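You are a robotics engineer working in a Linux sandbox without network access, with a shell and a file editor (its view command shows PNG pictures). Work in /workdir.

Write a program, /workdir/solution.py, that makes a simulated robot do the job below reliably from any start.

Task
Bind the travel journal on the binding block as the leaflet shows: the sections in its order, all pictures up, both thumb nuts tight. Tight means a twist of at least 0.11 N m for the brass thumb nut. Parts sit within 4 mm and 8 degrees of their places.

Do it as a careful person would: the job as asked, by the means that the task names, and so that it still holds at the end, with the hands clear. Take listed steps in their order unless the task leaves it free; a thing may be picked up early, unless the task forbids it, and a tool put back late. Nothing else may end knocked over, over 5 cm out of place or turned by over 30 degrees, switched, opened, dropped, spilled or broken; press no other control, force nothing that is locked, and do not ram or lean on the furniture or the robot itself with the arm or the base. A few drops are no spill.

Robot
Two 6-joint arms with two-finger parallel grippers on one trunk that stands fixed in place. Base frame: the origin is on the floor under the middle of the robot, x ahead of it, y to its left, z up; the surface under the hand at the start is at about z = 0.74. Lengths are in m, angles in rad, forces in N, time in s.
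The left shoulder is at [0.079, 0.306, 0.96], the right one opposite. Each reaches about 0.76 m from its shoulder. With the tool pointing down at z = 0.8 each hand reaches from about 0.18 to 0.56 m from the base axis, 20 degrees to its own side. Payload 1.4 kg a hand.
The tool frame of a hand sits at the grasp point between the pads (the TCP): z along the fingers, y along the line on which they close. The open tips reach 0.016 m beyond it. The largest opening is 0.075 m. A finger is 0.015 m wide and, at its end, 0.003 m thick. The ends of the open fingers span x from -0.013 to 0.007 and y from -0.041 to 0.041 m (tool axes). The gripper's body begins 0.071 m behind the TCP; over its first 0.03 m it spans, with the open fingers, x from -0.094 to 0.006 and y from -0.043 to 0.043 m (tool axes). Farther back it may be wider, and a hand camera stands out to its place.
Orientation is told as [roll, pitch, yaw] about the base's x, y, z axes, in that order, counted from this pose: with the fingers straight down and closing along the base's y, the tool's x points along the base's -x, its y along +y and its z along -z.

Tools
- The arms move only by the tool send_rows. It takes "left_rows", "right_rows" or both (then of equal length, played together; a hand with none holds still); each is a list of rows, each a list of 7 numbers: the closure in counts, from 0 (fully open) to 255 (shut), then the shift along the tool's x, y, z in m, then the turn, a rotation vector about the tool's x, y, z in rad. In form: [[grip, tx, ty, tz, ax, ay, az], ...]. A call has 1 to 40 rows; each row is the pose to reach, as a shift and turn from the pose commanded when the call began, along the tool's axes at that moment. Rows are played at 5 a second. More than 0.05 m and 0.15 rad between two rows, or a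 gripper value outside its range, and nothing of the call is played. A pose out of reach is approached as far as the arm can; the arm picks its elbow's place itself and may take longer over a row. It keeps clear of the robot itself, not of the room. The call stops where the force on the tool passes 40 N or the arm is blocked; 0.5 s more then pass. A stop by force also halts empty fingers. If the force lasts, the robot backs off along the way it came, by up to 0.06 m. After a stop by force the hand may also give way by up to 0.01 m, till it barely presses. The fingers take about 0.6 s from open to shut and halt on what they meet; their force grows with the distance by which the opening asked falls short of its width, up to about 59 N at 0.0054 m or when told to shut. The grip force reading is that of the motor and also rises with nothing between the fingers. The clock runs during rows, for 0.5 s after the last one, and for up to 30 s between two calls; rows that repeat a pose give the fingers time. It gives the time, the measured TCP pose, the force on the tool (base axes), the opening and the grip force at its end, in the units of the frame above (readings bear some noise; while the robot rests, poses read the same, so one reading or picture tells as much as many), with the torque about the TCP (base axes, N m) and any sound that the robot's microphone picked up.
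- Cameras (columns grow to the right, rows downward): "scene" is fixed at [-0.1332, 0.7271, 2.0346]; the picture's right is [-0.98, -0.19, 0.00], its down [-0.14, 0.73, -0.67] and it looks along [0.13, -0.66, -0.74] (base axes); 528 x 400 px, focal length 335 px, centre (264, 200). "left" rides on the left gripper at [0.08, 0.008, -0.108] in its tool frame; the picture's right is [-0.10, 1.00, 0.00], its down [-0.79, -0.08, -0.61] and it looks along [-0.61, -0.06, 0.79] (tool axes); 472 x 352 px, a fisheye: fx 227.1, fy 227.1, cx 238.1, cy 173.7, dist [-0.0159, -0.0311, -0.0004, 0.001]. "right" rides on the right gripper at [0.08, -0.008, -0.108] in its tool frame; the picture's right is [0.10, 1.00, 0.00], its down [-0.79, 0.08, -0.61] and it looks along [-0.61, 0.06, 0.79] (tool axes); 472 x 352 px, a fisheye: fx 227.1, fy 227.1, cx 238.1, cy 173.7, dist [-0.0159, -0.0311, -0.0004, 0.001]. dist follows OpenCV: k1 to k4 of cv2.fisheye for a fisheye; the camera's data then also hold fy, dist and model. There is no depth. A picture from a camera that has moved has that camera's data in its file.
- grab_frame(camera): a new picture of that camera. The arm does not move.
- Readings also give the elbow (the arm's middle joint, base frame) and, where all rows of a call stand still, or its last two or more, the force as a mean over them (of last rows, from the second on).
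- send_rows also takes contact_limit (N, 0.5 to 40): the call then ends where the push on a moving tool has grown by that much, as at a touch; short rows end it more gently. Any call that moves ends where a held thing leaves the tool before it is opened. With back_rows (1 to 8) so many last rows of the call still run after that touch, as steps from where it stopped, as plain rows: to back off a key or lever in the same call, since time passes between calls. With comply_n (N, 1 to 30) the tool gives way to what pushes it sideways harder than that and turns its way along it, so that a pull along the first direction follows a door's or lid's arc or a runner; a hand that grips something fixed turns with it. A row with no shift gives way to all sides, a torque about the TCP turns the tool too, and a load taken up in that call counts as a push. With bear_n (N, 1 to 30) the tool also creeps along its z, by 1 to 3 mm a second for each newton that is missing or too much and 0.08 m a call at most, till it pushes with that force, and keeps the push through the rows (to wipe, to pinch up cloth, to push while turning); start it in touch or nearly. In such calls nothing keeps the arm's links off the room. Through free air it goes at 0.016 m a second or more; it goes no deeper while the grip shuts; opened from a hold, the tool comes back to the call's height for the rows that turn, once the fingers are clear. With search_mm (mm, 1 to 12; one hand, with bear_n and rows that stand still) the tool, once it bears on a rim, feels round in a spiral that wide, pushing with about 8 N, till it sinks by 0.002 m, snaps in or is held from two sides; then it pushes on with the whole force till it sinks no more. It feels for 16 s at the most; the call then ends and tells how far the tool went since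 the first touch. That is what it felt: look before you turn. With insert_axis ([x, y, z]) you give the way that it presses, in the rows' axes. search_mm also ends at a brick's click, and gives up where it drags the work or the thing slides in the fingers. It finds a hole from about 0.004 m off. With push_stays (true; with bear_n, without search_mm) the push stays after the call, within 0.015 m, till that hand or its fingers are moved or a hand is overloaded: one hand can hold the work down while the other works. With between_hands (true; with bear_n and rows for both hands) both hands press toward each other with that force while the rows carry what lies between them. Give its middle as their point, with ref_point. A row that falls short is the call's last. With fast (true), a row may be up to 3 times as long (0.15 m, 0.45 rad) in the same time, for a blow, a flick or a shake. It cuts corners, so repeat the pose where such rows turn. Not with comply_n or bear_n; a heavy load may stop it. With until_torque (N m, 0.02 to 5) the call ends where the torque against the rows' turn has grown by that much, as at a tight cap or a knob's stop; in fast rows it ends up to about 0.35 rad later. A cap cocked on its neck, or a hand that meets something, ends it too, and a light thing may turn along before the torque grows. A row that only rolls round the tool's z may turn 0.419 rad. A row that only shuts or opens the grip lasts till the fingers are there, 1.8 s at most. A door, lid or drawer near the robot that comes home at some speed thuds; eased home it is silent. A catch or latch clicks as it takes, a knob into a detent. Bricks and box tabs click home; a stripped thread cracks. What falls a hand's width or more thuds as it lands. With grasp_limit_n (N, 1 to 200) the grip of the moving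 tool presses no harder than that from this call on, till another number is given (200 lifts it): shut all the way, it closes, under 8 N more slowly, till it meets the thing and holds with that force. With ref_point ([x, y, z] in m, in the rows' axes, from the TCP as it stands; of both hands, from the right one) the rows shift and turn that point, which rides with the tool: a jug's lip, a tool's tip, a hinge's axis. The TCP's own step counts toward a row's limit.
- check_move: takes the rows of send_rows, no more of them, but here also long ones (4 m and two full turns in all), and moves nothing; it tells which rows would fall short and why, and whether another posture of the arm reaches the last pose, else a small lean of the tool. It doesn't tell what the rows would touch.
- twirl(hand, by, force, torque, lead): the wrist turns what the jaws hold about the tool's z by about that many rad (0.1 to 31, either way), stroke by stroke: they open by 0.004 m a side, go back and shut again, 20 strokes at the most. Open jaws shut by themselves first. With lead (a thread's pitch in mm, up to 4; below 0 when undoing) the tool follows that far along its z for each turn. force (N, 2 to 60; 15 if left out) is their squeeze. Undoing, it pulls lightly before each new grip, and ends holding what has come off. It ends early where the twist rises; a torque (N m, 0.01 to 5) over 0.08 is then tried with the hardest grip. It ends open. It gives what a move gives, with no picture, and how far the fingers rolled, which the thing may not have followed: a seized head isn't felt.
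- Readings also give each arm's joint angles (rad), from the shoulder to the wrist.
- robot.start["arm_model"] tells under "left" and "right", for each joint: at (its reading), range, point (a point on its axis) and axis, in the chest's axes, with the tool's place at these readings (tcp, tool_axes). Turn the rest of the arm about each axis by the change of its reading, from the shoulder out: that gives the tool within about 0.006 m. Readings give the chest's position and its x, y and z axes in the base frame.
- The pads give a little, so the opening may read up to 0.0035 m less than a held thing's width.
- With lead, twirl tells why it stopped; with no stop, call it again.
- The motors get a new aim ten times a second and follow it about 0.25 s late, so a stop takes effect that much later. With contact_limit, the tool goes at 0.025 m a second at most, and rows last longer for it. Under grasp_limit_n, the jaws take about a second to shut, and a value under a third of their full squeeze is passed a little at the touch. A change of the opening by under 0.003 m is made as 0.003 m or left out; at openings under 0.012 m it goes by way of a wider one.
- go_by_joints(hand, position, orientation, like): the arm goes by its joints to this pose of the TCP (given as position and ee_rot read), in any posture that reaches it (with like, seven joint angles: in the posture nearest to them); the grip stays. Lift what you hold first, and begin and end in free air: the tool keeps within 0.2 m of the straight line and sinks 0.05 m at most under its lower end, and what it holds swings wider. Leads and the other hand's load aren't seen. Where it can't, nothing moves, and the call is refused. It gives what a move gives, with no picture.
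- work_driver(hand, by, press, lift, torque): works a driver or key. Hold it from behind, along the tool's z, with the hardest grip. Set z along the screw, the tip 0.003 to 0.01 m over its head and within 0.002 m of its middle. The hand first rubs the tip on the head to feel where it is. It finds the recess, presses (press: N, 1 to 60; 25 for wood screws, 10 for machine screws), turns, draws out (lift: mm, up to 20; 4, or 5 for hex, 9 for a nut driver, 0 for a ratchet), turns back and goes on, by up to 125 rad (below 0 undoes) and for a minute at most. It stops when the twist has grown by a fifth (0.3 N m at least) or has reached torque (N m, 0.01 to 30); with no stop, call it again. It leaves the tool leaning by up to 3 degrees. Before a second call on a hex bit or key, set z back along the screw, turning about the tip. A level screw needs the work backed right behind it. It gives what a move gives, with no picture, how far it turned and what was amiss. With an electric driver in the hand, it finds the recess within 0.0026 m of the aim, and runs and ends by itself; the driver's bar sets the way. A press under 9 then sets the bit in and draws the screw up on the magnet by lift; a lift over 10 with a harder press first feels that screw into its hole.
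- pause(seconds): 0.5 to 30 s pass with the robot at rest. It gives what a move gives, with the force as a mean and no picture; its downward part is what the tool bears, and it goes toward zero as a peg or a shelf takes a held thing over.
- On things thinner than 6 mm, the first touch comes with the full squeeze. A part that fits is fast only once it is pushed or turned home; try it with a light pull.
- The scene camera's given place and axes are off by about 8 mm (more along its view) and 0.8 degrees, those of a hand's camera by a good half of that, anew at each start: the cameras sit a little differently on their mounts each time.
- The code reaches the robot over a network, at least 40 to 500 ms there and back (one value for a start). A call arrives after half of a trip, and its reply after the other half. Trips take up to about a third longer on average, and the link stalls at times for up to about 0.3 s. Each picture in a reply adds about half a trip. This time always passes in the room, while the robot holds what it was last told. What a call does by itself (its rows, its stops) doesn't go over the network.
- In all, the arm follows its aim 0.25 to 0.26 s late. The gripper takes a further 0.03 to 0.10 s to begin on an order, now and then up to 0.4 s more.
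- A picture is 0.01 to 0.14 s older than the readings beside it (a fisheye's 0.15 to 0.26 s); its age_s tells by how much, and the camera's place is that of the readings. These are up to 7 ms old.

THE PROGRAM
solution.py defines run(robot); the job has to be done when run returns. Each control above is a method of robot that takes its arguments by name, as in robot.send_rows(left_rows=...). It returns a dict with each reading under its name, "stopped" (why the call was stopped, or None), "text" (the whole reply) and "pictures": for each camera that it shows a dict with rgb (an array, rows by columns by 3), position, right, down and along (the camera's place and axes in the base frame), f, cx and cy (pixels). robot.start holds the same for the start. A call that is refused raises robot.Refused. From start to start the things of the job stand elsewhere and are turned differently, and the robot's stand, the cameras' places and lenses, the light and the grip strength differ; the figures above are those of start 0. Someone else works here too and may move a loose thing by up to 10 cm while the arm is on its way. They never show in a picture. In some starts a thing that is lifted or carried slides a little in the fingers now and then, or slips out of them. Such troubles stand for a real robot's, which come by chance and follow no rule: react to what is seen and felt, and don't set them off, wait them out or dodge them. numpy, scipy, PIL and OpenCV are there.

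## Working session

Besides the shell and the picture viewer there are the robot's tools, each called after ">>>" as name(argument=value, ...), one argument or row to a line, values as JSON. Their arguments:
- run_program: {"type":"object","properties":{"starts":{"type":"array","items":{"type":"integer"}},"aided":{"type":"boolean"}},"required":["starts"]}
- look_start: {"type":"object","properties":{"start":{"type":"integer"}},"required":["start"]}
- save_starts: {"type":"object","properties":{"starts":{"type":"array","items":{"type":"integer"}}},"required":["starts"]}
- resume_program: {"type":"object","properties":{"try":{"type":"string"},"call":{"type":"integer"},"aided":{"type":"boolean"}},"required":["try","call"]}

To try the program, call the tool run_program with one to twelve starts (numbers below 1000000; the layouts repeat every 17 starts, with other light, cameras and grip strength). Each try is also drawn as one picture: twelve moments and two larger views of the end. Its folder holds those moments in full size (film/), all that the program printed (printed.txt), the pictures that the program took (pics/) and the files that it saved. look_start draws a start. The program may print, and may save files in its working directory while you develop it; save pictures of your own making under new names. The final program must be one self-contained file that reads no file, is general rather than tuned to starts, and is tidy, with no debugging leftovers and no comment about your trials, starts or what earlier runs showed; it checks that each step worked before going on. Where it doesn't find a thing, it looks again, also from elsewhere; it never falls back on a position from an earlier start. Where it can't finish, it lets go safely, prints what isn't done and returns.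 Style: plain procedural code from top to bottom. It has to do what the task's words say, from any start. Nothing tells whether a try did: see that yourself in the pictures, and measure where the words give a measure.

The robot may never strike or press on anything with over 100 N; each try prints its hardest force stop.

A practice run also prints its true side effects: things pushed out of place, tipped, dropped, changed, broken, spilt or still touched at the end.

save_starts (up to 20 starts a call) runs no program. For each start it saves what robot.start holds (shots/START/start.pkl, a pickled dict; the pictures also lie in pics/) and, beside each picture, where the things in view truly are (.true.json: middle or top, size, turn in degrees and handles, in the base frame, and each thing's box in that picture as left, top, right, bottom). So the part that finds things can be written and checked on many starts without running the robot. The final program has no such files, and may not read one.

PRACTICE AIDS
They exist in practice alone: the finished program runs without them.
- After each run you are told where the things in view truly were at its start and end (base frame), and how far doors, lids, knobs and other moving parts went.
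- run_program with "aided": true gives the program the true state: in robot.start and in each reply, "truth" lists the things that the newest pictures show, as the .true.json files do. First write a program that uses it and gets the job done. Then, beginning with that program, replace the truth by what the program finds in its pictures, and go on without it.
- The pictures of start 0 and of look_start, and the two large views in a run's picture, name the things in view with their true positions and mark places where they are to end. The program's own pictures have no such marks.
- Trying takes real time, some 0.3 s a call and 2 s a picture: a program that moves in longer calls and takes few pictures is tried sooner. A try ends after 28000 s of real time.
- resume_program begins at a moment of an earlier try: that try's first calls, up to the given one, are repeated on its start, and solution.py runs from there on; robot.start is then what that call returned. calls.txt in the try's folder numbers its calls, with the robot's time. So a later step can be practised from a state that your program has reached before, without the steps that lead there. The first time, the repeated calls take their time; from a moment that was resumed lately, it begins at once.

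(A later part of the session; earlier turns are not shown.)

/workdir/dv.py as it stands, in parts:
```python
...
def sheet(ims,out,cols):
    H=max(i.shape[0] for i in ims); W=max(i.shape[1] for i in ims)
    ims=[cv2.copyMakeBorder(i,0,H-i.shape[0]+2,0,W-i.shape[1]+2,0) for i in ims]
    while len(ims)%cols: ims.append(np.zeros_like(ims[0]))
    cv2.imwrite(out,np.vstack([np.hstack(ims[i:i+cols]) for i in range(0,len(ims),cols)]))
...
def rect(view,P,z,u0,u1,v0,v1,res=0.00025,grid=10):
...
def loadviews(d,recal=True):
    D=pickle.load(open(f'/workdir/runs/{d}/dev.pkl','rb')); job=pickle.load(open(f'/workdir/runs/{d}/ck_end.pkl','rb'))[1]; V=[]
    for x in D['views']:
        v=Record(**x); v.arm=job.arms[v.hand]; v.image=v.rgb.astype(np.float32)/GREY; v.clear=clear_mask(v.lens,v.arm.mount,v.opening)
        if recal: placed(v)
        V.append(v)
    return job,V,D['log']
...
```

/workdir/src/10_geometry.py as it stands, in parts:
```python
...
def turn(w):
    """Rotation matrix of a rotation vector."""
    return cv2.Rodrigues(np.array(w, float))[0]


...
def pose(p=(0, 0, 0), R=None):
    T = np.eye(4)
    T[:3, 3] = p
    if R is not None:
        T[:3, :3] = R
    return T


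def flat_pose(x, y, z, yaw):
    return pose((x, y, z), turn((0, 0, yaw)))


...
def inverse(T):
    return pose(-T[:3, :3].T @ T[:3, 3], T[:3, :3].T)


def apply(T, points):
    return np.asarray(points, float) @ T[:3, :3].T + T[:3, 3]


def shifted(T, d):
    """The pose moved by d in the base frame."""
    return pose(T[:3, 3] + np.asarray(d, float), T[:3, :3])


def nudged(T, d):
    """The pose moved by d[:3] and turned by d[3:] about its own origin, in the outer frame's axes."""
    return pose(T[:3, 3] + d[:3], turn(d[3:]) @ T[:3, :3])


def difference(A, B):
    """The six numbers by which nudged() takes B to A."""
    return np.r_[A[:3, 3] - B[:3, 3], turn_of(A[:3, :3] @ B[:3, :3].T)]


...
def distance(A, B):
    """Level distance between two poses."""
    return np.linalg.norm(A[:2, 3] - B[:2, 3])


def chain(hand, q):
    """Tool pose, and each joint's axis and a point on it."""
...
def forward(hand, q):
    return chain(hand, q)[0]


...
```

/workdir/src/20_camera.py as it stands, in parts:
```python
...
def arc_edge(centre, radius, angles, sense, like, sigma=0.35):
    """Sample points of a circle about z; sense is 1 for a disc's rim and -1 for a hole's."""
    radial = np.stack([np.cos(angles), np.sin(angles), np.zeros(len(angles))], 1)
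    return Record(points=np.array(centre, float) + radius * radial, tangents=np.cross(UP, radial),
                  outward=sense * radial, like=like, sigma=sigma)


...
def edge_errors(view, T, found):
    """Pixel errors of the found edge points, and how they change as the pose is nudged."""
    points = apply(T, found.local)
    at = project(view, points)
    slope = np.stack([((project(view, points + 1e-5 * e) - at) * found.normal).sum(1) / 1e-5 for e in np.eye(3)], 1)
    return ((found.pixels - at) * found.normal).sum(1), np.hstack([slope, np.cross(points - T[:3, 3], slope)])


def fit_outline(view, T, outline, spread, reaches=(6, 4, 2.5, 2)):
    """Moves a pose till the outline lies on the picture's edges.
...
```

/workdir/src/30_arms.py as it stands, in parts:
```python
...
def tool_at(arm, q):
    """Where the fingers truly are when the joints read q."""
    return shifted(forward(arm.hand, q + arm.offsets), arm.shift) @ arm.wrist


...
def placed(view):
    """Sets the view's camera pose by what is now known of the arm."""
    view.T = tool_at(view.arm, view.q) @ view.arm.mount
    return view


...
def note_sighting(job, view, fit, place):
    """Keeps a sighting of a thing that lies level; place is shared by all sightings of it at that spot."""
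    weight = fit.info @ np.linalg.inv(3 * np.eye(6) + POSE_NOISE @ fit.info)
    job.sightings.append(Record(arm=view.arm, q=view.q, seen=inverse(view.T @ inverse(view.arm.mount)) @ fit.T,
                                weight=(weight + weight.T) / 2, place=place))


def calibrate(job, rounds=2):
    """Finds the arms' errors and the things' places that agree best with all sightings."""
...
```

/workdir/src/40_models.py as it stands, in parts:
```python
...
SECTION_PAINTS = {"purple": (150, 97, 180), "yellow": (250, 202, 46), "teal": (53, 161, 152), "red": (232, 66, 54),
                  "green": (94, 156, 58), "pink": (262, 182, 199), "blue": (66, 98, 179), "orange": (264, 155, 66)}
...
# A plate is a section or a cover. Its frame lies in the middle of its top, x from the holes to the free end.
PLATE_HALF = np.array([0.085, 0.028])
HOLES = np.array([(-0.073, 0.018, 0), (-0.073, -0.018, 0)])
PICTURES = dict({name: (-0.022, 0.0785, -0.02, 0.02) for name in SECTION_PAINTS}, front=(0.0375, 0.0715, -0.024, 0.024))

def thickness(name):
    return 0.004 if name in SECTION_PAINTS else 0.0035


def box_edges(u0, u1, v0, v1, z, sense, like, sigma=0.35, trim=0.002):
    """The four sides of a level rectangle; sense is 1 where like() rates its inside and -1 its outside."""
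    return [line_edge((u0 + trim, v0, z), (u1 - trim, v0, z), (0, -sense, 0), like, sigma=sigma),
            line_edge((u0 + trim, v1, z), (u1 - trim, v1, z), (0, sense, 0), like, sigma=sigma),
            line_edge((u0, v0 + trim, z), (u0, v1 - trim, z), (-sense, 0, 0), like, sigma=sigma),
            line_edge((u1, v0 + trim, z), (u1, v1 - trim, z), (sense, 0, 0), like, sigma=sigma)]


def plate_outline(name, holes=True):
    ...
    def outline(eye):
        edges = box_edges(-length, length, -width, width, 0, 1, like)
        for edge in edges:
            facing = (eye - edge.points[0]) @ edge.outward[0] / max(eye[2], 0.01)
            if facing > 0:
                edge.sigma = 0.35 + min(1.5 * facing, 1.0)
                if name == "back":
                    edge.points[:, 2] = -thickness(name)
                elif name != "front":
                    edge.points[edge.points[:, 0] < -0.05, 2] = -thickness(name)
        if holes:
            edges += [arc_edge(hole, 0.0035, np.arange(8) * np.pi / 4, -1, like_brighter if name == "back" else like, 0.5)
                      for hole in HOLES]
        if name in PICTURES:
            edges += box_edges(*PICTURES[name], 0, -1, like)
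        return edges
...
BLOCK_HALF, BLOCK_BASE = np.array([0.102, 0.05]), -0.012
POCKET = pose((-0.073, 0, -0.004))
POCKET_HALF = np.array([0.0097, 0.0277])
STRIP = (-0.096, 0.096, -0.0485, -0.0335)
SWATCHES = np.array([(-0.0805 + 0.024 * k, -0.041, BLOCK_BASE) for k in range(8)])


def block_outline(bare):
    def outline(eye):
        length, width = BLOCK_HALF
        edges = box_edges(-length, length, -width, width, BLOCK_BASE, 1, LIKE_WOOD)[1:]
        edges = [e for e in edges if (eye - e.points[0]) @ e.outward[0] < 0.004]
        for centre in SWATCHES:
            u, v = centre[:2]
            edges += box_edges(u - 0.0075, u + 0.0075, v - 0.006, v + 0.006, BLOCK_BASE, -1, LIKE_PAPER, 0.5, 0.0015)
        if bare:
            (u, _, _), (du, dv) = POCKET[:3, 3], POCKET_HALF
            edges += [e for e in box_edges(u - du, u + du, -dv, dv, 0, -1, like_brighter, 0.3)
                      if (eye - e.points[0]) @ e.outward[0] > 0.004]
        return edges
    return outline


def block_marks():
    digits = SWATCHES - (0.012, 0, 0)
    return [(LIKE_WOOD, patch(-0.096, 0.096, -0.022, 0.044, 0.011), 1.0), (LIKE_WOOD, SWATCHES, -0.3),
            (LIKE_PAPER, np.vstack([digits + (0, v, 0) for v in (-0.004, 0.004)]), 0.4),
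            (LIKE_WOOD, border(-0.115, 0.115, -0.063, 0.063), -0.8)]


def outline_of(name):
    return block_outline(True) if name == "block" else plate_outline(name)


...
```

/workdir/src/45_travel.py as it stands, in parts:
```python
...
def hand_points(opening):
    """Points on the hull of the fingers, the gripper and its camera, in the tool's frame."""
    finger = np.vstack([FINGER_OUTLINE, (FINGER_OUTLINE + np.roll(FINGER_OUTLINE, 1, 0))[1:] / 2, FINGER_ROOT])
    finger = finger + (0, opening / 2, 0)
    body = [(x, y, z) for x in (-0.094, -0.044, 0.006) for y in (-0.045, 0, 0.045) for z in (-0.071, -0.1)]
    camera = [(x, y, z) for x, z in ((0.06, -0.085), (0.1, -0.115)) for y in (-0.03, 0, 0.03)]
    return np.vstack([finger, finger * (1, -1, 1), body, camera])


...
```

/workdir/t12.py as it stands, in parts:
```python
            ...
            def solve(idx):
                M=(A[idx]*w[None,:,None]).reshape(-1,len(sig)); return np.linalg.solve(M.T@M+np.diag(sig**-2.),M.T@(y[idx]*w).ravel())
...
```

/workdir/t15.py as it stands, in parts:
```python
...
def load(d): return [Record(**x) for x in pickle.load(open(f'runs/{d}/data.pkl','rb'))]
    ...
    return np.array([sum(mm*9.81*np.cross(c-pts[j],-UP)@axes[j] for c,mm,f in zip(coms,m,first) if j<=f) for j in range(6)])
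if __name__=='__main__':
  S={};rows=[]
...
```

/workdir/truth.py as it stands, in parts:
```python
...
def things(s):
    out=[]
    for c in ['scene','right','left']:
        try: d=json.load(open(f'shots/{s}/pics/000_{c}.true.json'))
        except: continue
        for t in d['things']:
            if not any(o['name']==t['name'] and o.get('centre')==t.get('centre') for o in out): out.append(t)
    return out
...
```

View /workdir/v/a.png

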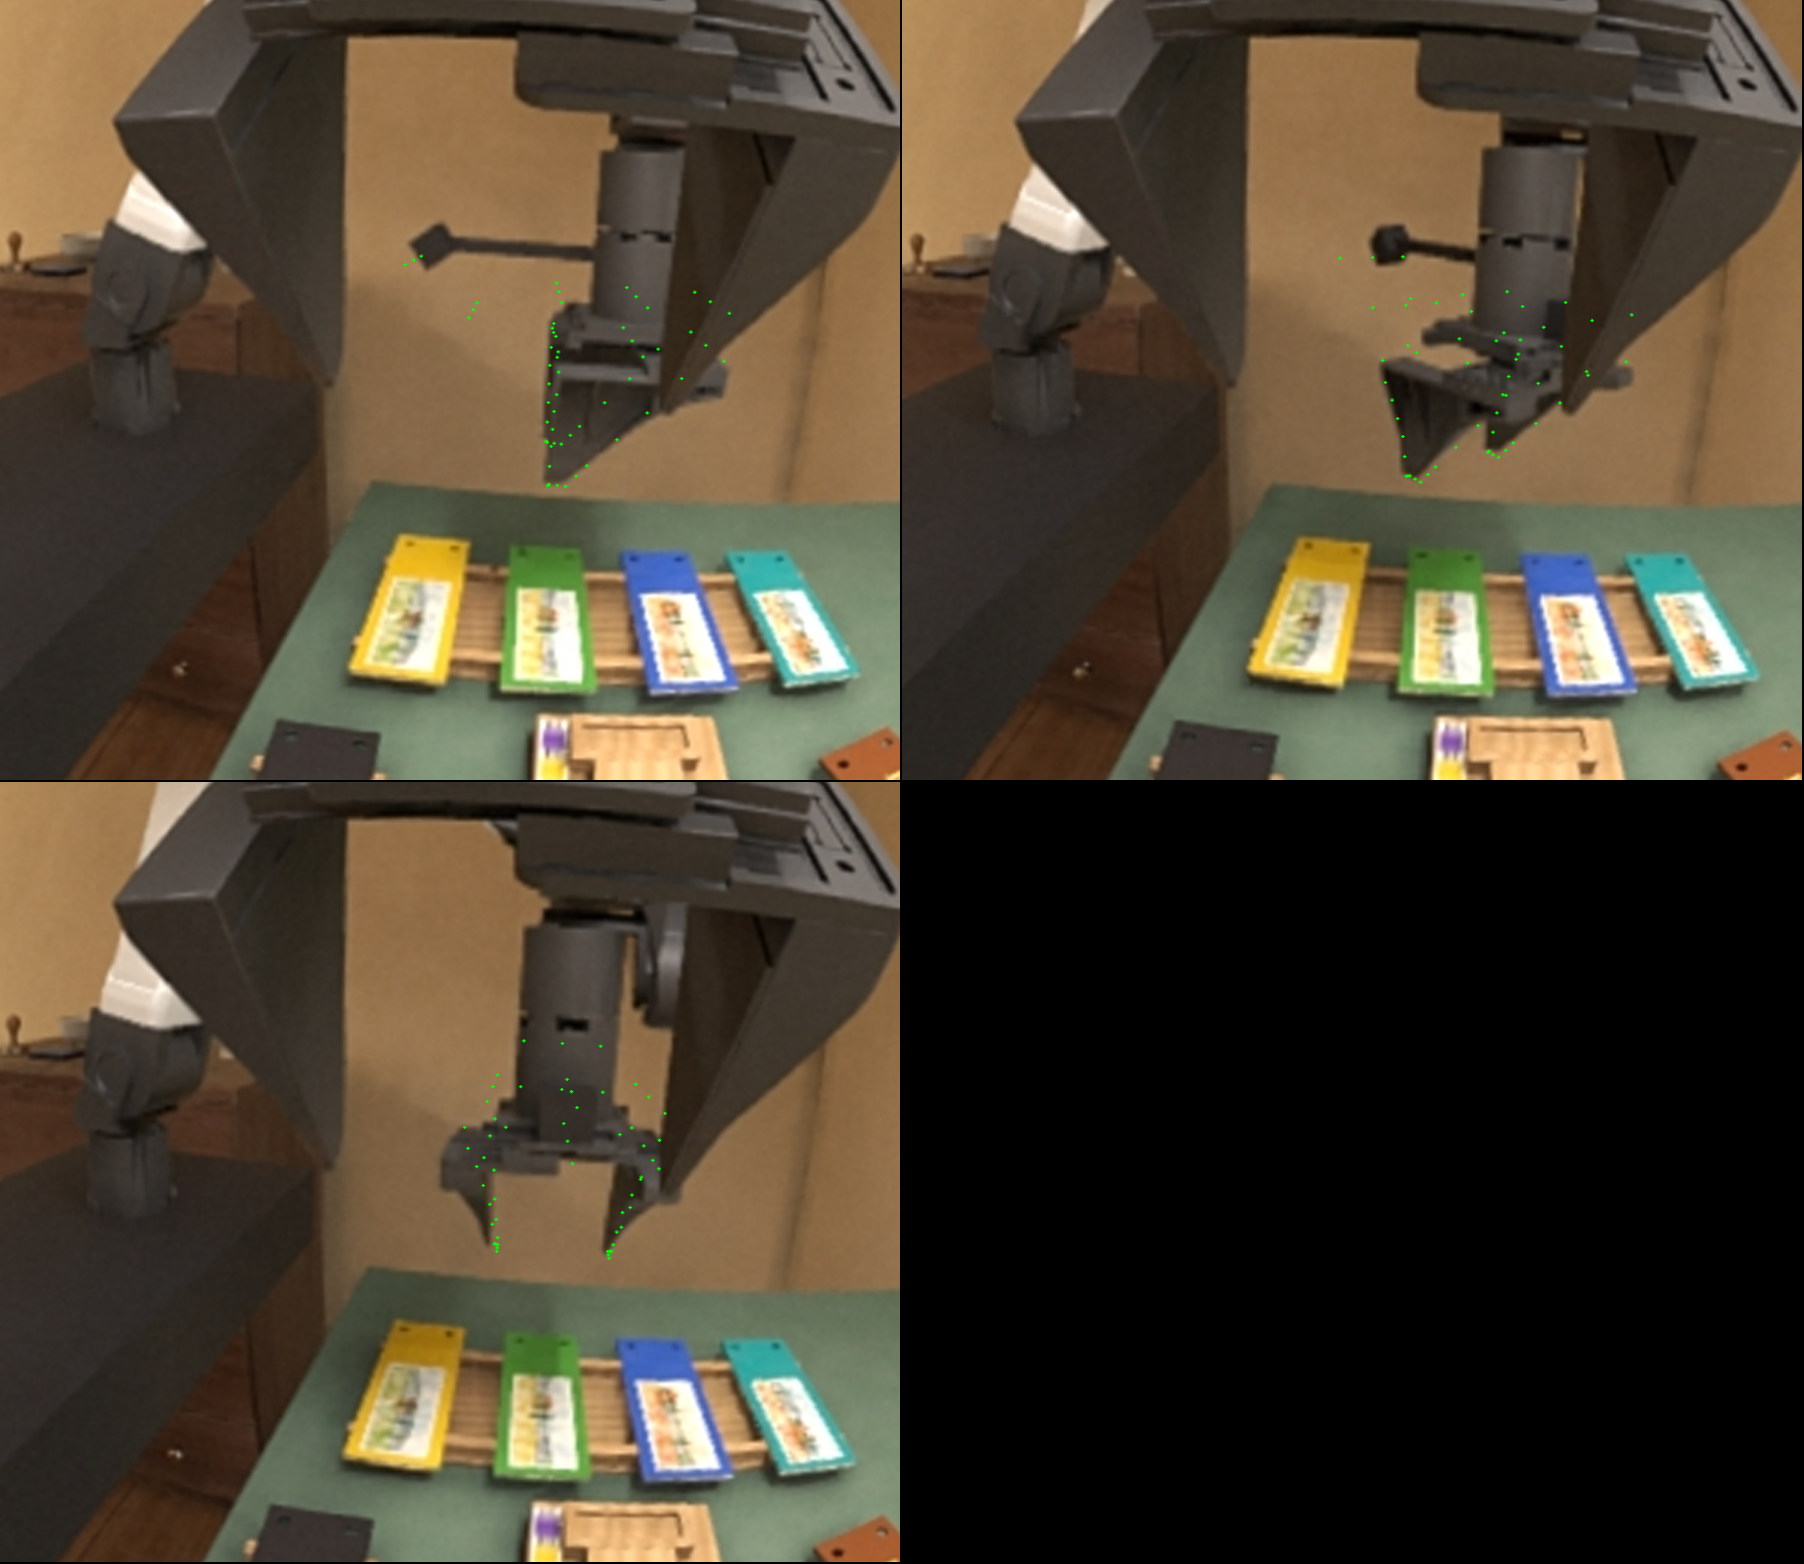

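```bash
cd /workdir; python3 - <<'E'
s=open('src/45_travel.py').read()
s=s.replace("camera = [(x, y, z) for x, z in ((0.06, -0.085), (0.1, -0.115)) for y in (-0.03, 0, 0.03)]","camera = [(x, y, z) for x, z in ((0.088, -0.1), (0.105, -0.118)) for y in (-0.022, 0.022)]")
s=s.replace("body = [(x, y, z) for x in (-0.094, -0.044, 0.006) for y in (-0.045, 0, 0.045) for z in (-0.071, -0.1)]","body = [(x, y, -0.062) for x in (-0.1, -0.044, 0.006) for y in (-0.045, 0, 0.045)]")
open('src/45_travel.py','w').write(s)
from dv import *
job,V,log=loadviews('009_start6')
B=job.things['block'].T
ims=[rect(V[i],B,z,-0.11,0.11,-0.056,0.056,0.0003) for i,z in ((25,0),(25,-0.012),(26,0),(26,-0.012),(24,0),(24,-0.012))]
sheet(ims,'v/a.png',2)
E
```

```text
(no output)
```

View /workdir/v/a.png

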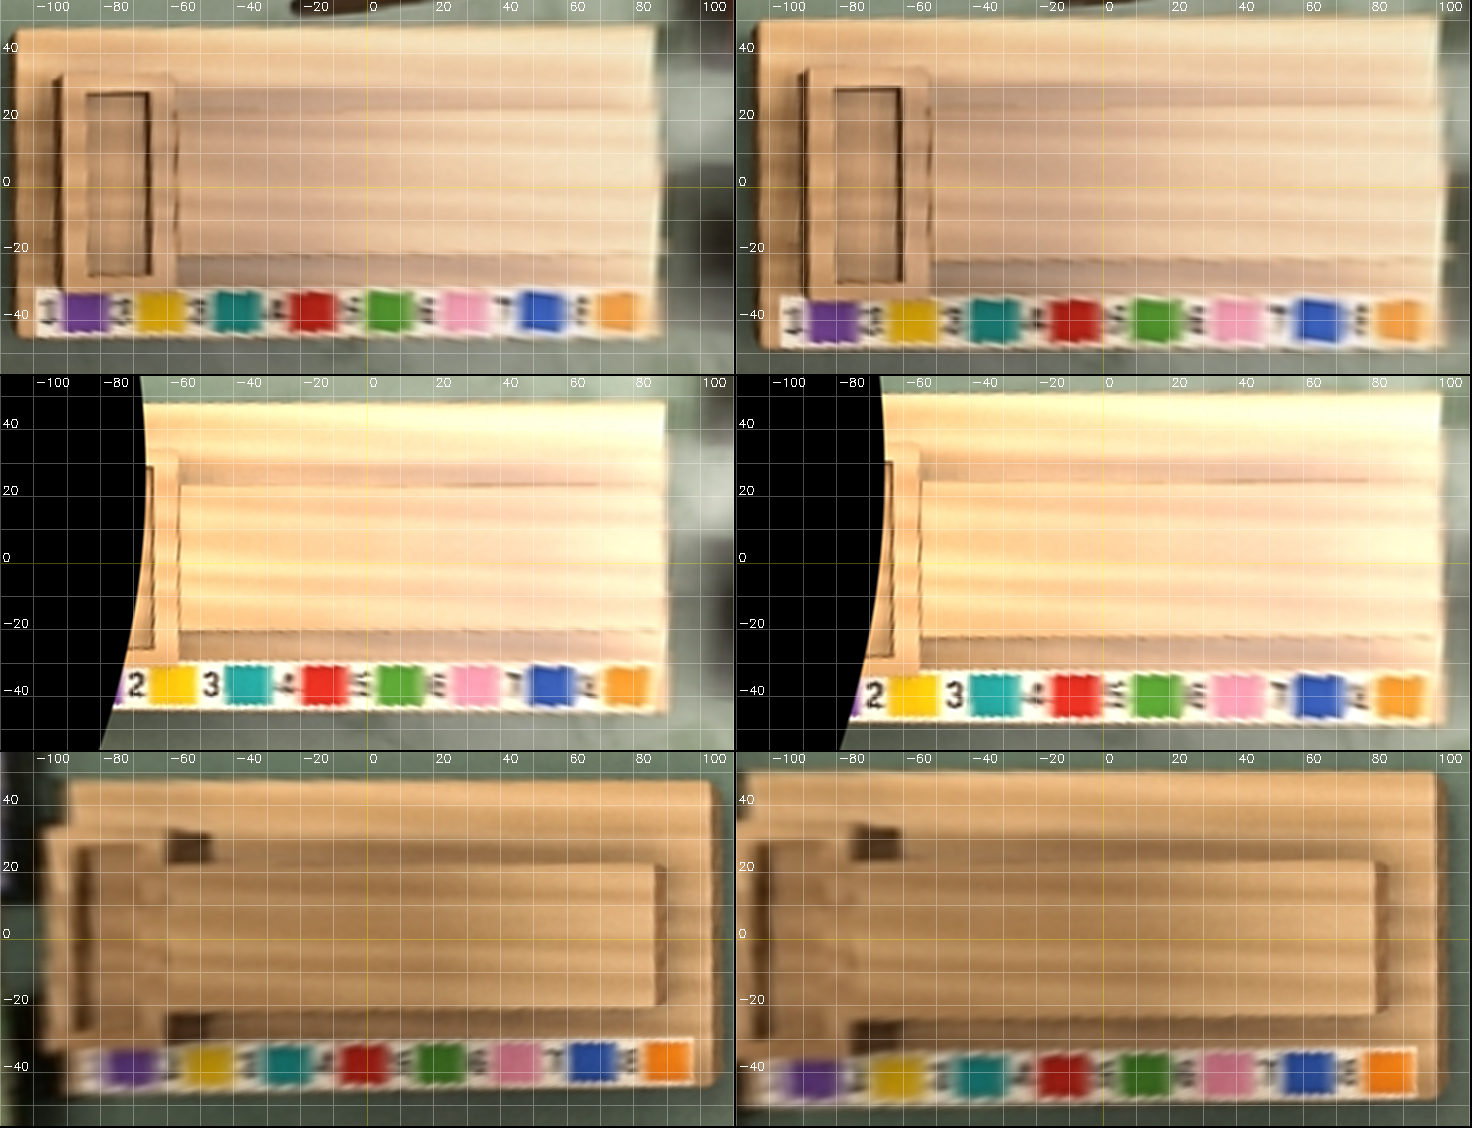

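```bash
cd /workdir; python3 - <<'E'
from dv import *
seen={}
for s in (6,1,4,11):
    D=pickle.load(open(f'runs/009_start{s}/dev.pkl','rb'))
    for v in D['views']:
        for t in v['truth'] or []:
            if 'size' in t: seen.setdefault((t['name'],tuple(t['size']),tuple(t.get('foot_top_z',[]))),t)
for k,t in sorted(seen.items()): print(k,{a:b for a,b in t.items() if a not in('name','size','foot_top_z','centre','yaw','tilt','box','boxes')})
E
cat > ba.py <<'E'
from dv import *
def refine(make,p0,sig,cases,its=4,spread=(0.004,0.004,0.004,0.01,0.01,0.02),show=True,reach=(4,2.5,2)):
    """make(p)->outline(eye); cases: list of [view,T]. joint refinement of the parameters (mm)."""
    keys=list(p0); p=dict(p0); S=np.array([sig.get(k,1.5) for k in keys])
    for it in range(its):
        N=np.diag(1/S**2); b=-np.array([p[k]-p0[k] for k in keys])/S**2; sup=[]; res=[]
        for c in cases:
            v,T0=c[:2]; f=fit_outline(v,T0,make(p),spread,reach)
            if f.support<0.45 or f.count<25: continue
            sup.append(f.support); eye=apply(inverse(f.T),v.T[:3,3]); E=make(p)(eye); P=np.vstack([e.points for e in E])
            idx=np.array([np.abs(P-l).sum(1).argmin() for l in f.found.local])
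            e,J=edge_errors(v,f.T,f.found); Jl=J[:,:3]@f.T[:3,:3]; cols=[]
            for k in keys:
                q=dict(p); q[k]+=1e-3; P2=np.vstack([x.points for x in make(q)(eye)])
                cols.append(((P2-P)[idx]*Jl).sum(1)/1e-3 if P2.shape==P.shape else 0*e)
            A=np.array(cols).T; J=np.c_[J,np.ones(len(e))]; w=1/(f.found.sigma**2*(1+(e/0.7)**2)**2)
            pr=np.diag(np.r_[np.array(spread)**-2.0,0.15**-2]); d=np.r_[difference(f.T,T0),0]
            H=J.T@(J*w[:,None])+pr; g=J.T@(w*e)-pr@d; C=A.T@(J*w[:,None])
            N+=(A.T@(A*w[:,None])-C@np.linalg.solve(H,C.T))/4; b+=(A.T@(w*e)-C@np.linalg.solve(H,g))/4
            res.append(difference(f.T,T0)); c[2:]=[f]
        st=np.linalg.solve(N,b)
        for k,x in zip(keys,st): p[k]+=x
    sd=np.sqrt(np.diag(np.linalg.inv(N)))
    if show: print(len(sup),'views support',np.round(np.percentile(sup,[10,50,90]),2),'pose diff mean',np.mean(res,0)*1e3,'sd',np.std(res,0)*1e3); print('  ',' '.join(f'{k}={p[k]:.2f}({s:.2f})' for k,s in zip(keys,sd)))
    return p
E
cat > t22.py <<'E'
from ba import *
R=[loadviews(f'009_start{s}') for s in (6,1,4,11)]
def cases(n,dmax=0.3): return [[v,j.things[n].T] for j,V,_ in R for v in V if distance(v.T,j.things[n].T)<dmax and v.tag[:5]!='learn' and 'hand' not in v.tag]
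def anyedge(values): return np.full(values.shape[:-1],0.5)*np.linspace(1.2,0.8,values.shape[1])
def block(p):
    m={k:v/1000 for k,v in p.items()}
    def outline(eye):
        E=box_edges(-0.102,0.102,-0.05,0.05,m['zb'],1,like_brighter)[1:]
        E=[e for e in E if (eye-e.points[0])@e.outward[0]<0.004]
        for k in range(8):
            u=m['u0']+k*m['pitch']; E+=box_edges(u-m['hu'],u+m['hu'],m['v0'],m['v1'],m['zs'],-1,like_brighter,0.4,0.002)
        E+=[e for e in box_edges(m['p0'],m['p1'],-m['pv'],m['pv'],m['zf'],-1,like_brighter,0.3) if (eye-e.points[0])@e.outward[0]>0.004]
        E+=[e for e in box_edges(m['f0'],m['e1'],-0.02,0.02,0,1,like_brighter,0.3)[3:] if (eye-e.points[0])@e.outward[0]>0.02]
        E+=[e for e in box_edges(m['f0'],m['e1'],-0.03,0.03,m['zf'],1,like_brighter,0.3)[2:3] if (eye-e.points[0])@e.outward[0]>0.02]
        return E
    return outline
C=cases('block',0.25)
p=refine(block,dict(zb=-12,zs=-11.7,u0=-80.5,pitch=24,hu=7.3,v0=-47,v1=-35,p0=-83,p1=-64.5,pv=27.7,zf=-0.5,f0=-90,e1=86),dict(zf=0.5),C,its=5,spread=(0.003,0.003,0.003,0.006,0.006,0.02))
for n in ('purple','green','red','blue','front','back'):
    def plate(p):
        m={k:v/1000 for k,v in p.items()}; like=LIKE[n]
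        def outline(eye):
            E=[]
            for e in box_edges(-m['L'],m['L'],-m['W'],m['W'],0,1,like):
                if (eye-e.points[0])@e.outward[0]<0: E.append(e)
                elif n in('back','front'): e.points[:,2]=m['zn']; E.append(e)
                else: e.points[:,2]=np.where(e.points[:,0]<-0.05,m['zn'],m['zo']); E.append(e)
            E+=[arc_edge((m['hu'],s*m['hv'],0),m['r'],np.arange(8)*np.pi/4,-1,like_darker if n=='back' else like,0.5) for s in (1,-1)]
            if n!='back': E+=box_edges(m['u0'],m['u1'],-m['v'],m['v'],0,-1,like)
            return E
        return outline
    u0,u1,_,v=np.array(PICTURES.get(n,(0,0,0,0)))*1000
    print(n); refine(plate,dict(L=85,W=28,zn=-2,zo=-1,hu=-73,hv=18,r=3.5,u0=u0,u1=u1,v=v),dict(L=0.05),cases(n,0.22),spread=(0.003,0.003,0.003,0.006,0.006,0.02))
E
python3 t22.py
```

```text
('binding block', (0.204, 0.1, 0.03), (0.74, 0.77)) {}
('black back cover', (0.17, 0.056, 0.004), (0.754, 0.757)) {}
('blue journal section', (0.17, 0.056, 0.004), (0.754, 0.758)) {}
('blue paint tube', (0.087, 0.029, 0.019), (0.74, 0.759)) {}
('brass post bar', (0.018, 0.054, 0.059), (0.734, 0.758)) {}
('brass post bar', (0.018, 0.054, 0.059), (0.74, 0.799)) {}
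('brass post bar', (0.018, 0.054, 0.059), (0.748, 0.807)) {}
('brass thumb nut', (0.016, 0.015, 0.013), (0.738, 0.758)) {}
('brass thumb nut', (0.016, 0.015, 0.013), (0.74, 0.753)) {}
('brown front cover', (0.17, 0.056, 0.004), (0.754, 0.757)) {}
('drying rest', (0.124, 0.068, 0.014), (0.74, 0.754)) {}
('drying rest', (0.124, 0.33, 0.014), (0.74, 0.754)) {}
('fittings board', (0.05, 0.26, 0.019), (0.74, 0.759)) {}
('green journal section', (0.17, 0.056, 0.004), (0.754, 0.758)) {}
('leaflet', (0.42, 0.193, 0.265), (0.74, 1.005)) {}
('leather washer', (0.018, 0.018, 0.005), (0.756, 0.761)) {}
('orange journal section', (0.17, 0.056, 0.004), (0.754, 0.758)) {}
('pink journal section', (0.17, 0.056, 0.004), (0.754, 0.758)) {}
('purple journal section', (0.17, 0.056, 0.004), (0.754, 0.758)) {}
('red journal section', (0.17, 0.056, 0.004), (0.754, 0.758)) {}
('red paint tube', (0.087, 0.029, 0.019), (0.74, 0.759)) {}
('teal journal section', (0.17, 0.056, 0.004), (0.754, 0.758)) {}
('yellow journal section', (0.17, 0.056, 0.004), (0.754, 0.758)) {}
('yellow paint tube', (0.087, 0.029, 0.019), (0.74, 0.759)) {}
48 views support [0.9  0.97 1.  ] pose diff mean [ 0.75 -0.06 -0.07  0.35  4.32  0.54] sd [1.12 0.81 1.28 6.57 3.04 2.97]
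   zb=-12.87(0.41) zs=-11.60(0.40) u0=-80.31(0.11) pitch=24.05(0.03) hu=6.83(0.06) v0=-46.52(0.10) v1=-34.83(0.09) p0=-83.21(0.15) p1=-63.41(0.10) pv=28.01(0.10) zf=-0.17(0.39) f0=-90.24(0.13) e1=87.98(0.26)
purple
28 views support [0.97 1.   1.  ] pose diff mean [ 1.01  0.11 -0.19  0.43  2.92 -0.08] sd [0.89 1.15 1.45 2.86 2.89 3.2 ]
   L=85.00(0.05) W=27.87(0.07) zn=-0.23(0.27) zo=-2.87(0.20) hu=-72.99(0.16) hv=17.94(0.12) r=3.28(0.11) u0=-22.43(0.15) u1=78.33(0.15) v=20.31(0.09)
green
24 views support [0.98 0.99 1.  ] pose diff mean [ 0.83 -0.38  0.64  0.01  1.4  -0.28] sd [1.24 0.66 0.86 2.59 2.02 2.45]
   L=85.00(0.05) W=27.90(0.07) zn=-0.64(0.45) zo=-3.09(0.24) hu=-73.01(0.19) hv=17.92(0.14) r=3.28(0.13) u0=-22.46(0.16) u1=78.19(0.16) v=20.17(0.09)
red
21 views support [0.98 1.   1.  ] pose diff mean [ 0.57  0.11 -0.51  1.77  2.37  0.34] sd [1.03 0.8  1.01 2.53 1.91 3.94]
   L=85.00(0.05) W=27.86(0.08) zn=-0.65(0.34) zo=-2.66(0.23) hu=-72.98(0.19) hv=17.95(0.14) r=3.19(0.13) u0=-22.64(0.18) u1=78.29(0.19) v=20.40(0.10)
blue
23 views support [0.94 1.   1.  ] pose diff mean [ 1.01 -0.32  0.05  0.22  1.47  0.2 ] sd [1.03 0.66 0.7  1.84 2.65 2.39]
   L=85.00(0.05) W=27.93(0.09) zn=-0.52(0.38) zo=-3.03(0.26) hu=-72.97(0.20) hv=18.04(0.16) r=3.24(0.14) u0=-22.34(0.17) u1=78.27(0.16) v=20.23(0.10)
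front
29 views support [0.74 0.84 0.92] pose diff mean [ 1.39 -0.44 -0.64  0.7   3.07 -2.36] sd [1.63 1.09 1.56 5.8  4.89 3.3 ]
   L=84.99(0.05) W=28.02(0.08) zn=-0.46(0.24) zo=-1.00(1.50) hu=-73.29(0.14) hv=17.96(0.11) r=3.44(0.09) u0=37.75(0.11) u1=72.57(0.19) v=24.15(0.13)
back
31 views support [0.77 0.84 0.92] pose diff mean [1.39 0.87 1.02 0.68 1.51 1.04] sd [1.46 1.56 1.46 4.93 1.58 4.08]
   L=85.01(0.05) W=27.92(0.08) zn=-3.18(0.49) zo=-1.00(1.50) hu=-72.19(0.49) hv=17.36(0.42) r=2.49(0.34) u0=0.00(1.50) u1=0.00(1.50) v=0.00(1.50)
```

```bash
cd /workdir; python3 - <<'E'
s=open('src/40_models.py').read()
s=s.replace('''                if name == "back":
                    edge.points[:, 2] = -thickness(name)
                elif name != "front":
                    edge.points[edge.points[:, 0] < -0.05, 2] = -thickness(name)
''','''                if name == "back":
                    edge.points[:, 2] = -0.003
                elif name != "front":
                    edge.points[edge.points[:, 0] > -0.05, 2] = -0.003
''')
s=s.replace('''arc_edge(hole, 0.0035, np.arange(8) * np.pi / 4, -1, like_brighter if name == "back" else like, 0.5)
                      for hole in HOLES]''','''arc_edge(hole, 0.0033, np.arange(8) * np.pi / 4, -1, like, 0.5) for hole in HOLES]''')
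s=s.replace("PLATE_HALF = np.array([0.085, 0.028])","PLATE_HALF = np.array([0.085, 0.0279])")
s=s.replace("(-0.022, 0.0785, -0.02, 0.02) for name in SECTION_PAINTS}, front=(0.0375, 0.0715, -0.024, 0.024))","(-0.0225, 0.0783, -0.0203, 0.0203) for name in SECTION_PAINTS}, front=(0.0377, 0.0725, -0.024, 0.024))")
a=s.index('POCKET = pose'); b=s.index('def block_marks')
s=s[:a]+'''POCKET = pose((-0.073, 0, -0.004))
POCKET_HALF = np.array([0.0099, 0.028])
SWATCHES = np.array([(-0.0801 + 0.02405 * k, -0.0407, BLOCK_BASE + 0.0004) for k in range(8)])


def facing(edges, eye, least):
    """Those edges whose outer side the eye is on."""
    return [e for e in edges if (eye - e.points[0]) @ e.outward[0] > least]


def block_outline(bare):
    def outline(eye):
        length, width = BLOCK_HALF
        rim = box_edges(-length, length, -width, width, BLOCK_BASE - 0.0005, 1, like_brighter)[1:]
        edges = [e for e in rim if not facing([e], eye, 0.004)]
        for u, v, z in SWATCHES:
            edges += box_edges(u - 0.0068, u + 0.0068, v - 0.0058, v + 0.0058, z, -1, like_brighter, 0.4)
        if bare:
            (u, _, _), (du, dv) = POCKET[:3, 3], POCKET_HALF
            edges += facing(box_edges(u - du, u + du, -dv, dv, 0, -1, like_brighter, 0.3), eye, 0.004)
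            edges += facing(box_edges(-0.09, 0, -0.03, 0.03, 0, 1, like_brighter, 0.3)[2:3], eye, 0.02)
        return edges
    return outline


'''+s[b:]
open('src/40_models.py','w').write(s)
E
cat > t23.py <<'E'
from dv import *
import dv
for s in (6,1,4,11):
    job,V,log=loadviews(f'009_start{s}'); V=[v for v in V if v.tag[:5]!='learn' and 'hand' not in v.tag]
    if s==11: job.things['back'].T=job.things['back'].T@flat_pose(0,0,0,np.pi)
    dv.ERROR_SPREAD[9:12]=0.006; dv.ERROR_SPREAD[12:]=0.012; dv.ERROR_SPREAD[3:6]=0.06
    for it in range(2):
        job.sightings=[]
        for v in V:
            for n,t in job.things.items():
                f=fit_outline(placed(v),t.T,outline_of(n),CLOSE*2,(4,2.5,2))
                if f.support>0.6 and f.seen>0.45 and distance(v.T,t.T)<0.3: note_sighting(job,v,f,t)
        calibrate(job,3)
    print(s,len(job.sightings)); print(job.errors.reshape(2,15)*1e3)
    for h in HANDS:
        a=job.arms[h]; print(h,'mount',(difference(a.mount,a.told_mount)*1e3), 'total cam', difference(a.wrist@a.mount,a.told_mount)*1e3)
    E=np.array([difference(x.place.T,tool_at(x.arm,x.q)@x.seen) for x in job.sightings if np.linalg.norm(x.seen[:3,3])<0.16]); print('resid',len(E),E.mean(0)*1e3,E.std(0)*1e3)
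E
python3 t23.py
```

```text
6 91
[[ -5.27  -0.24  -3.5   26.9  -18.64  30.09   0.03   0.9   -4.41   1.47  -0.74  -6.07   1.1   -2.44   1.97]
 [  7.97  -0.88   8.3   43.17  15.7   60.34  -0.03  -0.9   -5.4    1.45   1.37  -6.71  -0.43  -2.69   1.54]]
left mount [-1.23  2.75  3.55 -4.8   6.24 -3.89] total cam [ 0.48  2.28 -2.31 -3.7   3.8  -1.92]
right mount [ 3.25  0.83 -8.32 -8.46  0.84  2.24] total cam [  5.03   2.28 -14.81  -8.89  -1.85   3.77]
resid 18 [-0.1  -0.09 -0.44 -1.55 -5.66  0.67] [ 0.61  0.68  1.25  6.85 13.92  2.77]
1 97
[[ -0.58   4.79 -16.15  64.02   2.86  -7.14   0.04   0.98  -3.52   1.37  -0.74  -4.81   4.05  -5.36   0.53]
 [ -1.49  -2.18  10.72  -9.08  -9.5   12.43  -0.04  -0.98  -6.76   1.29   1.18  -7.3   -0.15 -12.94  -0.4 ]]
left mount [ 0.33  1.67 -1.63 -4.21 -6.73 -0.61] total cam [  2.27   1.41  -5.97  -0.16 -12.1   -0.11]
right mount [ 1.74 -2.35  2.45 -5.88 -7.64  2.59] total cam [  4.38  -1.22  -3.77  -6.04 -20.59   2.15]
resid 13 [ -0.34   0.07  -0.39  -1.07 -10.3    0.9 ] [ 0.55  1.01  1.21  4.05 15.13  2.17]
4 85
[[  5.45   3.11 -17.19  61.31  29.67  65.52  -0.3    1.2   -3.99   0.75  -0.51  -5.71   0.64  -0.22   3.56]
 [ -7.32   7.56   0.08  48.98 -32.58  29.4    0.3   -1.2   -7.38   0.12   0.69  -7.4    5.19  -3.47   0.2 ]]
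left mount [-6.01 -1.8  11.91 -7.89  3.22  2.57] total cam [-5.26 -1.99  6.22 -7.26  2.98  6.13]
right mount [ 1.2  -2.92  0.68 -0.69 -4.11  2.5 ] total cam [ 1.69 -1.66 -6.48  4.5  -7.58  2.69]
resid 15 [-0.35 -0.17 -0.73 -3.98 -6.66 -0.45] [0.92 0.58 1.2  5.83 4.17 2.45]
11 81
[[  7.53  -1.79  -4.17  42.68  42.95 -75.76  -0.08   0.46  -4.48   0.52  -0.65  -5.67   2.76  -3.78  -2.59]
 [ -7.22   7.69  -4.74  44.85 -35.14  43.07   0.08  -0.46  -6.64   0.88   1.13  -6.29   4.42   0.05   1.19]]
left mount [ 0.48 -0.2  -9.3  -4.77 -3.72  3.92] total cam [  1.47  -0.74 -14.64  -2.02  -7.51   1.31]
right mount [-5.05  1.28 -1.94  1.57  3.39 -0.57] total cam [-4.17  2.98 -8.27  5.98  3.43  0.63]
resid 21 [-0.09  0.04 -0.56 -1.58 -4.36 -0.1 ] [0.48 0.85 1.23 6.35 6.84 1.49]
```

```bash
cd /workdir; cat > t24.py <<'E'
from dv import *
import dv
from scipy.optimize import least_squares
S=[]
for s in (6,1,4,11):
    job,V,log=loadviews(f'009_start{s}'); V=[v for v in V if v.tag[:5]!='learn' and 'hand' not in v.tag]
    if s==11: job.things['back'].T=job.things['back'].T@flat_pose(0,0,0,np.pi)
    cams=[]
    for v in V:
        H=np.zeros((6,6)); g=np.zeros(6); n=0; items=[]
        for nme,t in job.things.items():
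            f=fit_outline(placed(v),t.T,outline_of(nme),CLOSE*2,(5,3,2.5,2))
            if f.support>0.75 and f.seen>0.45 and distance(v.T,t.T)<0.3: items.append((nme,inverse(v.T)@f.T,f.info))
        cams.append((v.hand,v.q,v.arm.mount,items,v.tag))
    S.append((s,job.errors,{n:t.T for n,t in job.things.items()},cams))
pickle.dump(S,open('sight.pkl','wb'))
E
python3 t24.py; cat > t25.py <<'E'
from dv import *
S=pickle.load(open('sight.pkl','rb'))
def levers(h,q):
    T,ax,pts=chain(h,q); com=apply(T,(-0.04,0,-0.12))
    return np.cross(ax,com-pts)[:,2]*-1
def solve(extra,wristsd,label,lensk=False):
    NG=len(extra); idx=NG; blocks=[]
    for s,err,things,cams in S: blocks.append(idx); idx+=30+3*len(things)
    x=np.zeros(idx); sd=np.ones(idx); sd[:NG]=[e[1] for e in extra]
    for b,(s,err,things,cams) in zip(blocks,S):
        x[b:b+30]=err; sd[b:b+30]=np.tile(np.r_[.012,.012,.02,.06,.05,.06,.003,.003,.01,[wristsd]*3,[.006]*3],2)
    def tool(h,q,e,g):
        off=e[:6].copy(); L=levers(h,q)-levers(h,WORK_POSTURE); w=e[9:12].copy(); r=e[12:].copy()
        for (nm,_),val in zip(extra,g):
            if nm[0]=='k': off[int(nm[1])-1]+=val*L[int(nm[1])-1]
            if nm[0]=='g': off[int(nm[1])-1]+=val*(q-WORK_POSTURE)[int(nm[1])-1]
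            if nm[0]=='w': w['xyz'.index(nm[1])]+=val
            if nm[0]=='r': r['xyz'.index(nm[1])]+=val
        sh=e[6:9]+(forward(h,WORK_POSTURE)-forward(h,WORK_POSTURE+e[:6]))[:3,3]
        return shifted(forward(h,q+off),sh)@pose(w,turn(r))
    for it in range(3):
        N=np.diag(sd**-2.); bb=-x/sd**2; cost=0; R=[]
        for b,(s,err,things,cams) in zip(blocks,S):
            names=list(things)
            for h,q,M,items,tag in cams:
                if not items: continue
                o=b+15*HANDS.index(h); e=x[o:o+15]; g=x[:NG]; C=tool(h,q,e,g)@M
                cols=list(range(NG))+list(range(o,o+15)); D=[]
                for c in cols:
                    y=x.copy(); y[c]+=1e-5; D.append(difference(tool(h,q,y[o:o+15],y[:NG])@M,C)/1e-5)
                D=np.array(D).T; tip=apply(C@inverse(M),(0,0,0.016))
                A=np.zeros((6*len(items),len(cols)+3*len(items))); r=[]; Cov=np.zeros((6*len(items),)*2); Ls=[]
                for k,(n,seen,info) in enumerate(items):
                    pc=b+30+3*names.index(n); P=nudged(things[n],np.array([x[pc],x[pc+1],0,0,0,x[pc+2]])); X=C@seen
                    Lv=np.eye(6); Lv[:3,3:]=np.cross(np.eye(3),X[:3,3]-C[:3,3]).T
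                    A[6*k:6*k+6,:D.shape[1]]=Lv@D; A[[6*k,6*k+1,6*k+5],D.shape[1]+3*k+np.arange(3)]=-1; cols+= [pc,pc+1,pc+2]; r.append(difference(P,X))
                    Cov[6*k:6*k+6,6*k:6*k+6]=2*np.linalg.inv(info+np.eye(6))+np.diag([.0002]*3+[.003,.003,.001])**2
                    Lt=np.eye(6); Lt[:3,3:]=np.cross(np.eye(3),X[:3,3]-tip).T; Ls.append(Lt)
                r=np.concatenate(r); Ls=np.vstack(Ls); Q=np.diag([.0005]*3+[.002]*3)**2
                Wt=np.linalg.inv(Cov+Ls@Q@Ls.T); c=r@Wt@r; wgt=1/(1+c/(len(r)*3)); cost+=len(r)*3*np.log(1+c/(len(r)*3))
                N[np.ix_(cols,cols)]+=wgt*A.T@Wt@A; bb[cols]+=wgt*A.T@Wt@r
                Wc=np.linalg.inv(Cov); R.append(np.linalg.solve(Ls.T@Wc@Ls+np.linalg.inv(Q*25),Ls.T@Wc@r))
        x+=np.linalg.solve(N,bb)
    R=np.array(R); sg=np.sqrt(np.diag(np.linalg.inv(N)))
    print(label,'cost',round(cost),'prior',round(((x/sd)**2).sum()),'resid',R.std(0)*1e3,' '.join(f'{e[0]}={v*1e3:.1f}({u*1e3:.1f})' for e,v,u in zip(extra,x,sg)))
    return np.array([x[b:b+30] for b in blocks]).reshape(-1,15)*1e3
if __name__=='__main__':
    solve([],0.001,'none')
    solve([('wx',.01),('wz',.01),('ry',.01)],0.001,'wrist')
    print(solve([('k2',.2),('k3',.2),('k4',.2),('k5',.2)],0.001,'sag'))
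    print(solve([('k2',.2),('k3',.2),('k4',.2),('k5',.2),('wx',.01),('wz',.01),('ry',.01)],0.001,'both'))
    solve([('g1',.05),('g2',.05),('g3',.05),('g4',.05),('g5',.05),('g6',.05),('k2',.2),('k3',.2),('k4',.2),('k5',.2),('wx',.01),('wz',.01),('ry',.01)],0.001,'all')
E
python3 t25.py
```

```text
none cost 2037 prior 102 resid [1.16 0.78 0.82 5.14 4.88 1.79] 
wrist cost 1948 prior 34 resid [0.95 0.79 0.83 5.21 4.84 1.79] wx=0.9(0.4) wz=-6.8(0.6) ry=-3.5(2.2)
sag cost 1753 prior 58 resid [1.04 0.62 0.78 4.53 5.76 1.77] k2=61.0(5.8) k3=-118.6(23.7) k4=204.7(23.8) k5=514.0(52.8)
[[ -3.72 -16.66   5.05  26.13 -19.17  31.41  -0.22   0.47   1.63   1.06  -0.45   0.16   4.09   4.75   1.11]
 [  6.32 -15.21   8.15  51.64  14.98  61.93   0.22  -0.47   0.2    1.18   1.21  -0.92   0.71   0.86  -1.37]
 [  2.25 -13.18 -12.98  68.5    2.8   -7.6   -0.16   0.91   1.48   1.02  -0.85   0.56   4.84   1.08   1.43]
 [ -3.14 -19.24   9.88   1.94 -14.58  11.42   0.16  -0.91  -0.88   0.52   1.08  -0.94   3.53  -7.86  -1.76]
 [  6.95 -12.27 -15.41  67.43  29.53  67.44  -0.29   0.98   1.09   0.43  -0.58  -0.19   2.9    3.39   1.76]
 [ -8.02 -13.86  -5.66  66.94 -30.33  28.98   0.29  -0.98  -2.64   0.34   0.58  -1.33   6.61  -3.18  -0.79]
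 [  9.92 -11.53   0.73  43.75  41.91 -76.86   0.32   0.07   1.01   0.49  -0.22   0.12   4.6    1.01  -0.42]
 [ -8.71  -8.97  -0.72  50.27 -33.35  43.99  -0.32  -0.07  -0.63   0.25   0.98  -0.28   3.84   2.87  -1.12]]
both cost 1752 prior 50 resid [0.99 0.64 0.78 4.6  5.46 1.78] k2=62.6(5.9) k3=-134.8(24.3) k4=179.7(26.2) k5=427.8(65.1) wx=0.7(0.4) wz=-2.3(0.9) ry=-0.0(2.2)
[[ -3.83 -16.22   4.09  27.28 -19.4   31.32  -0.21   0.4   -0.32   0.4   -0.44   0.47   4.01   4.32   1.09]
 [  6.69 -14.64   6.8   53.07  15.51  62.28   0.21  -0.4   -1.77   0.51   1.16  -0.62   0.4    0.54  -1.31]
 [  2.   -12.64 -13.37  69.14   2.65  -7.66  -0.16   0.79  -0.44   0.36  -0.86   0.9    4.77   0.64   1.44]
 [ -2.79 -18.49   8.46   3.02 -14.07  11.89   0.15  -0.79  -2.83  -0.14   1.01  -0.63   3.23  -8.19  -1.65]
 [  6.83 -11.68 -15.91  68.21  29.48  67.38  -0.28   0.83  -0.8   -0.23  -0.57   0.19   2.75   3.01   1.73]
 [ -7.8  -13.84  -5.87  67.67 -29.96  29.14   0.28  -0.83  -4.39  -0.32   0.55  -0.84   6.23  -3.39  -0.73]
 [  9.81 -11.15  -0.45  45.26  41.84 -77.01   0.31  -0.04  -0.92  -0.16  -0.23   0.46   4.54   0.46  -0.41]
 [ -8.45  -8.65  -2.06  51.75 -33.16  44.2   -0.31   0.04  -2.57  -0.42   0.94   0.05   3.68   2.61  -1.06]]
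all cost 1687 prior 42 resid [0.83 0.63 0.81 4.54 5.23 1.75] g1=0.1(0.7) g2=9.0(5.6) g3=-10.3(1.5) g4=-13.2(3.5) g5=-19.6(8.8) g6=0.6(0.5) k2=-25.1(24.7) k3=-51.7(43.7) k4=52.1(42.1) k5=99.7(180.7) wx=0.6(0.4) wz=-0.8(1.0) ry=-1.2(2.2)
```

```bash
cd /workdir; python3 - <<'E'
from t25 import *
solve([('g2',.05),('g3',.05),('g4',.05),('g5',.05)],0.001,'g')
x=solve([('g3',.05),('k4',.3),('k5',.5)],0.001,'g3k4k5'); print(x.mean(0),x.std(0))
x=solve([('g3',.05),('k4',.3),('k5',.5),('g4',.05),('wx',.01)],0.001,'g3k4k5g4'); print(x.mean(0),x.std(0))
x=solve([('k2',.2),('k4',.3),('k5',.5),('wx',.01)],0.001,'k2k4k5'); print(x.mean(0),x.std(0))
E
```

```text
g cost 1706 prior 47 resid [0.89 0.63 0.81 4.5  5.41 1.79] g2=3.7(2.0) g3=-8.4(1.2) g4=-14.3(1.6) g5=-25.8(2.5)
g3k4k5 cost 1730 prior 47 resid [0.91 0.62 0.83 4.55 5.65 1.77] g3=-7.4(0.6) k4=115.5(14.8) k5=549.3(54.5)
[  0.41 -10.08  15.06  25.44  -1.12  20.01  -0.     0.     0.54   0.63   0.17  -0.11   4.02   0.7   -0.08] [ 6.7   2.41  8.63 21.53 26.31 43.23  0.25  0.66  1.53  0.35  0.78  0.7   1.79  3.76  1.29]
g3k4k5g4 cost 1707 prior 47 resid [0.87 0.64 0.82 4.5  5.34 1.78] g3=-10.8(0.9) k4=-17.6(32.5) k5=562.7(54.5) g4=-15.9(3.5) wx=0.7(0.4)
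[  0.47 -13.97   6.67  38.98  -0.94  20.2   -0.     0.     0.73   0.     0.17  -0.04   3.78   0.57  -0.07] [ 6.7   2.7   8.35 20.5  26.15 43.21  0.26  0.63  1.47  0.34  0.8   0.64  1.87  3.87  1.33]
k2k4k5 cost 1782 prior 44 resid [1.02 0.64 0.84 4.5  5.66 1.76] k2=37.2(3.6) k4=115.2(15.3) k5=554.4(54.9) wx=0.7(0.4)
[  0.31 -12.33   1.88  41.23  -0.99  19.98  -0.     0.     0.65   0.     0.16  -0.12   3.86   0.58  -0.06] [ 6.45  2.85  9.63 22.45 25.99 43.45  0.24  0.76  1.37  0.33  0.79  0.62  1.63  3.79  1.34]
```

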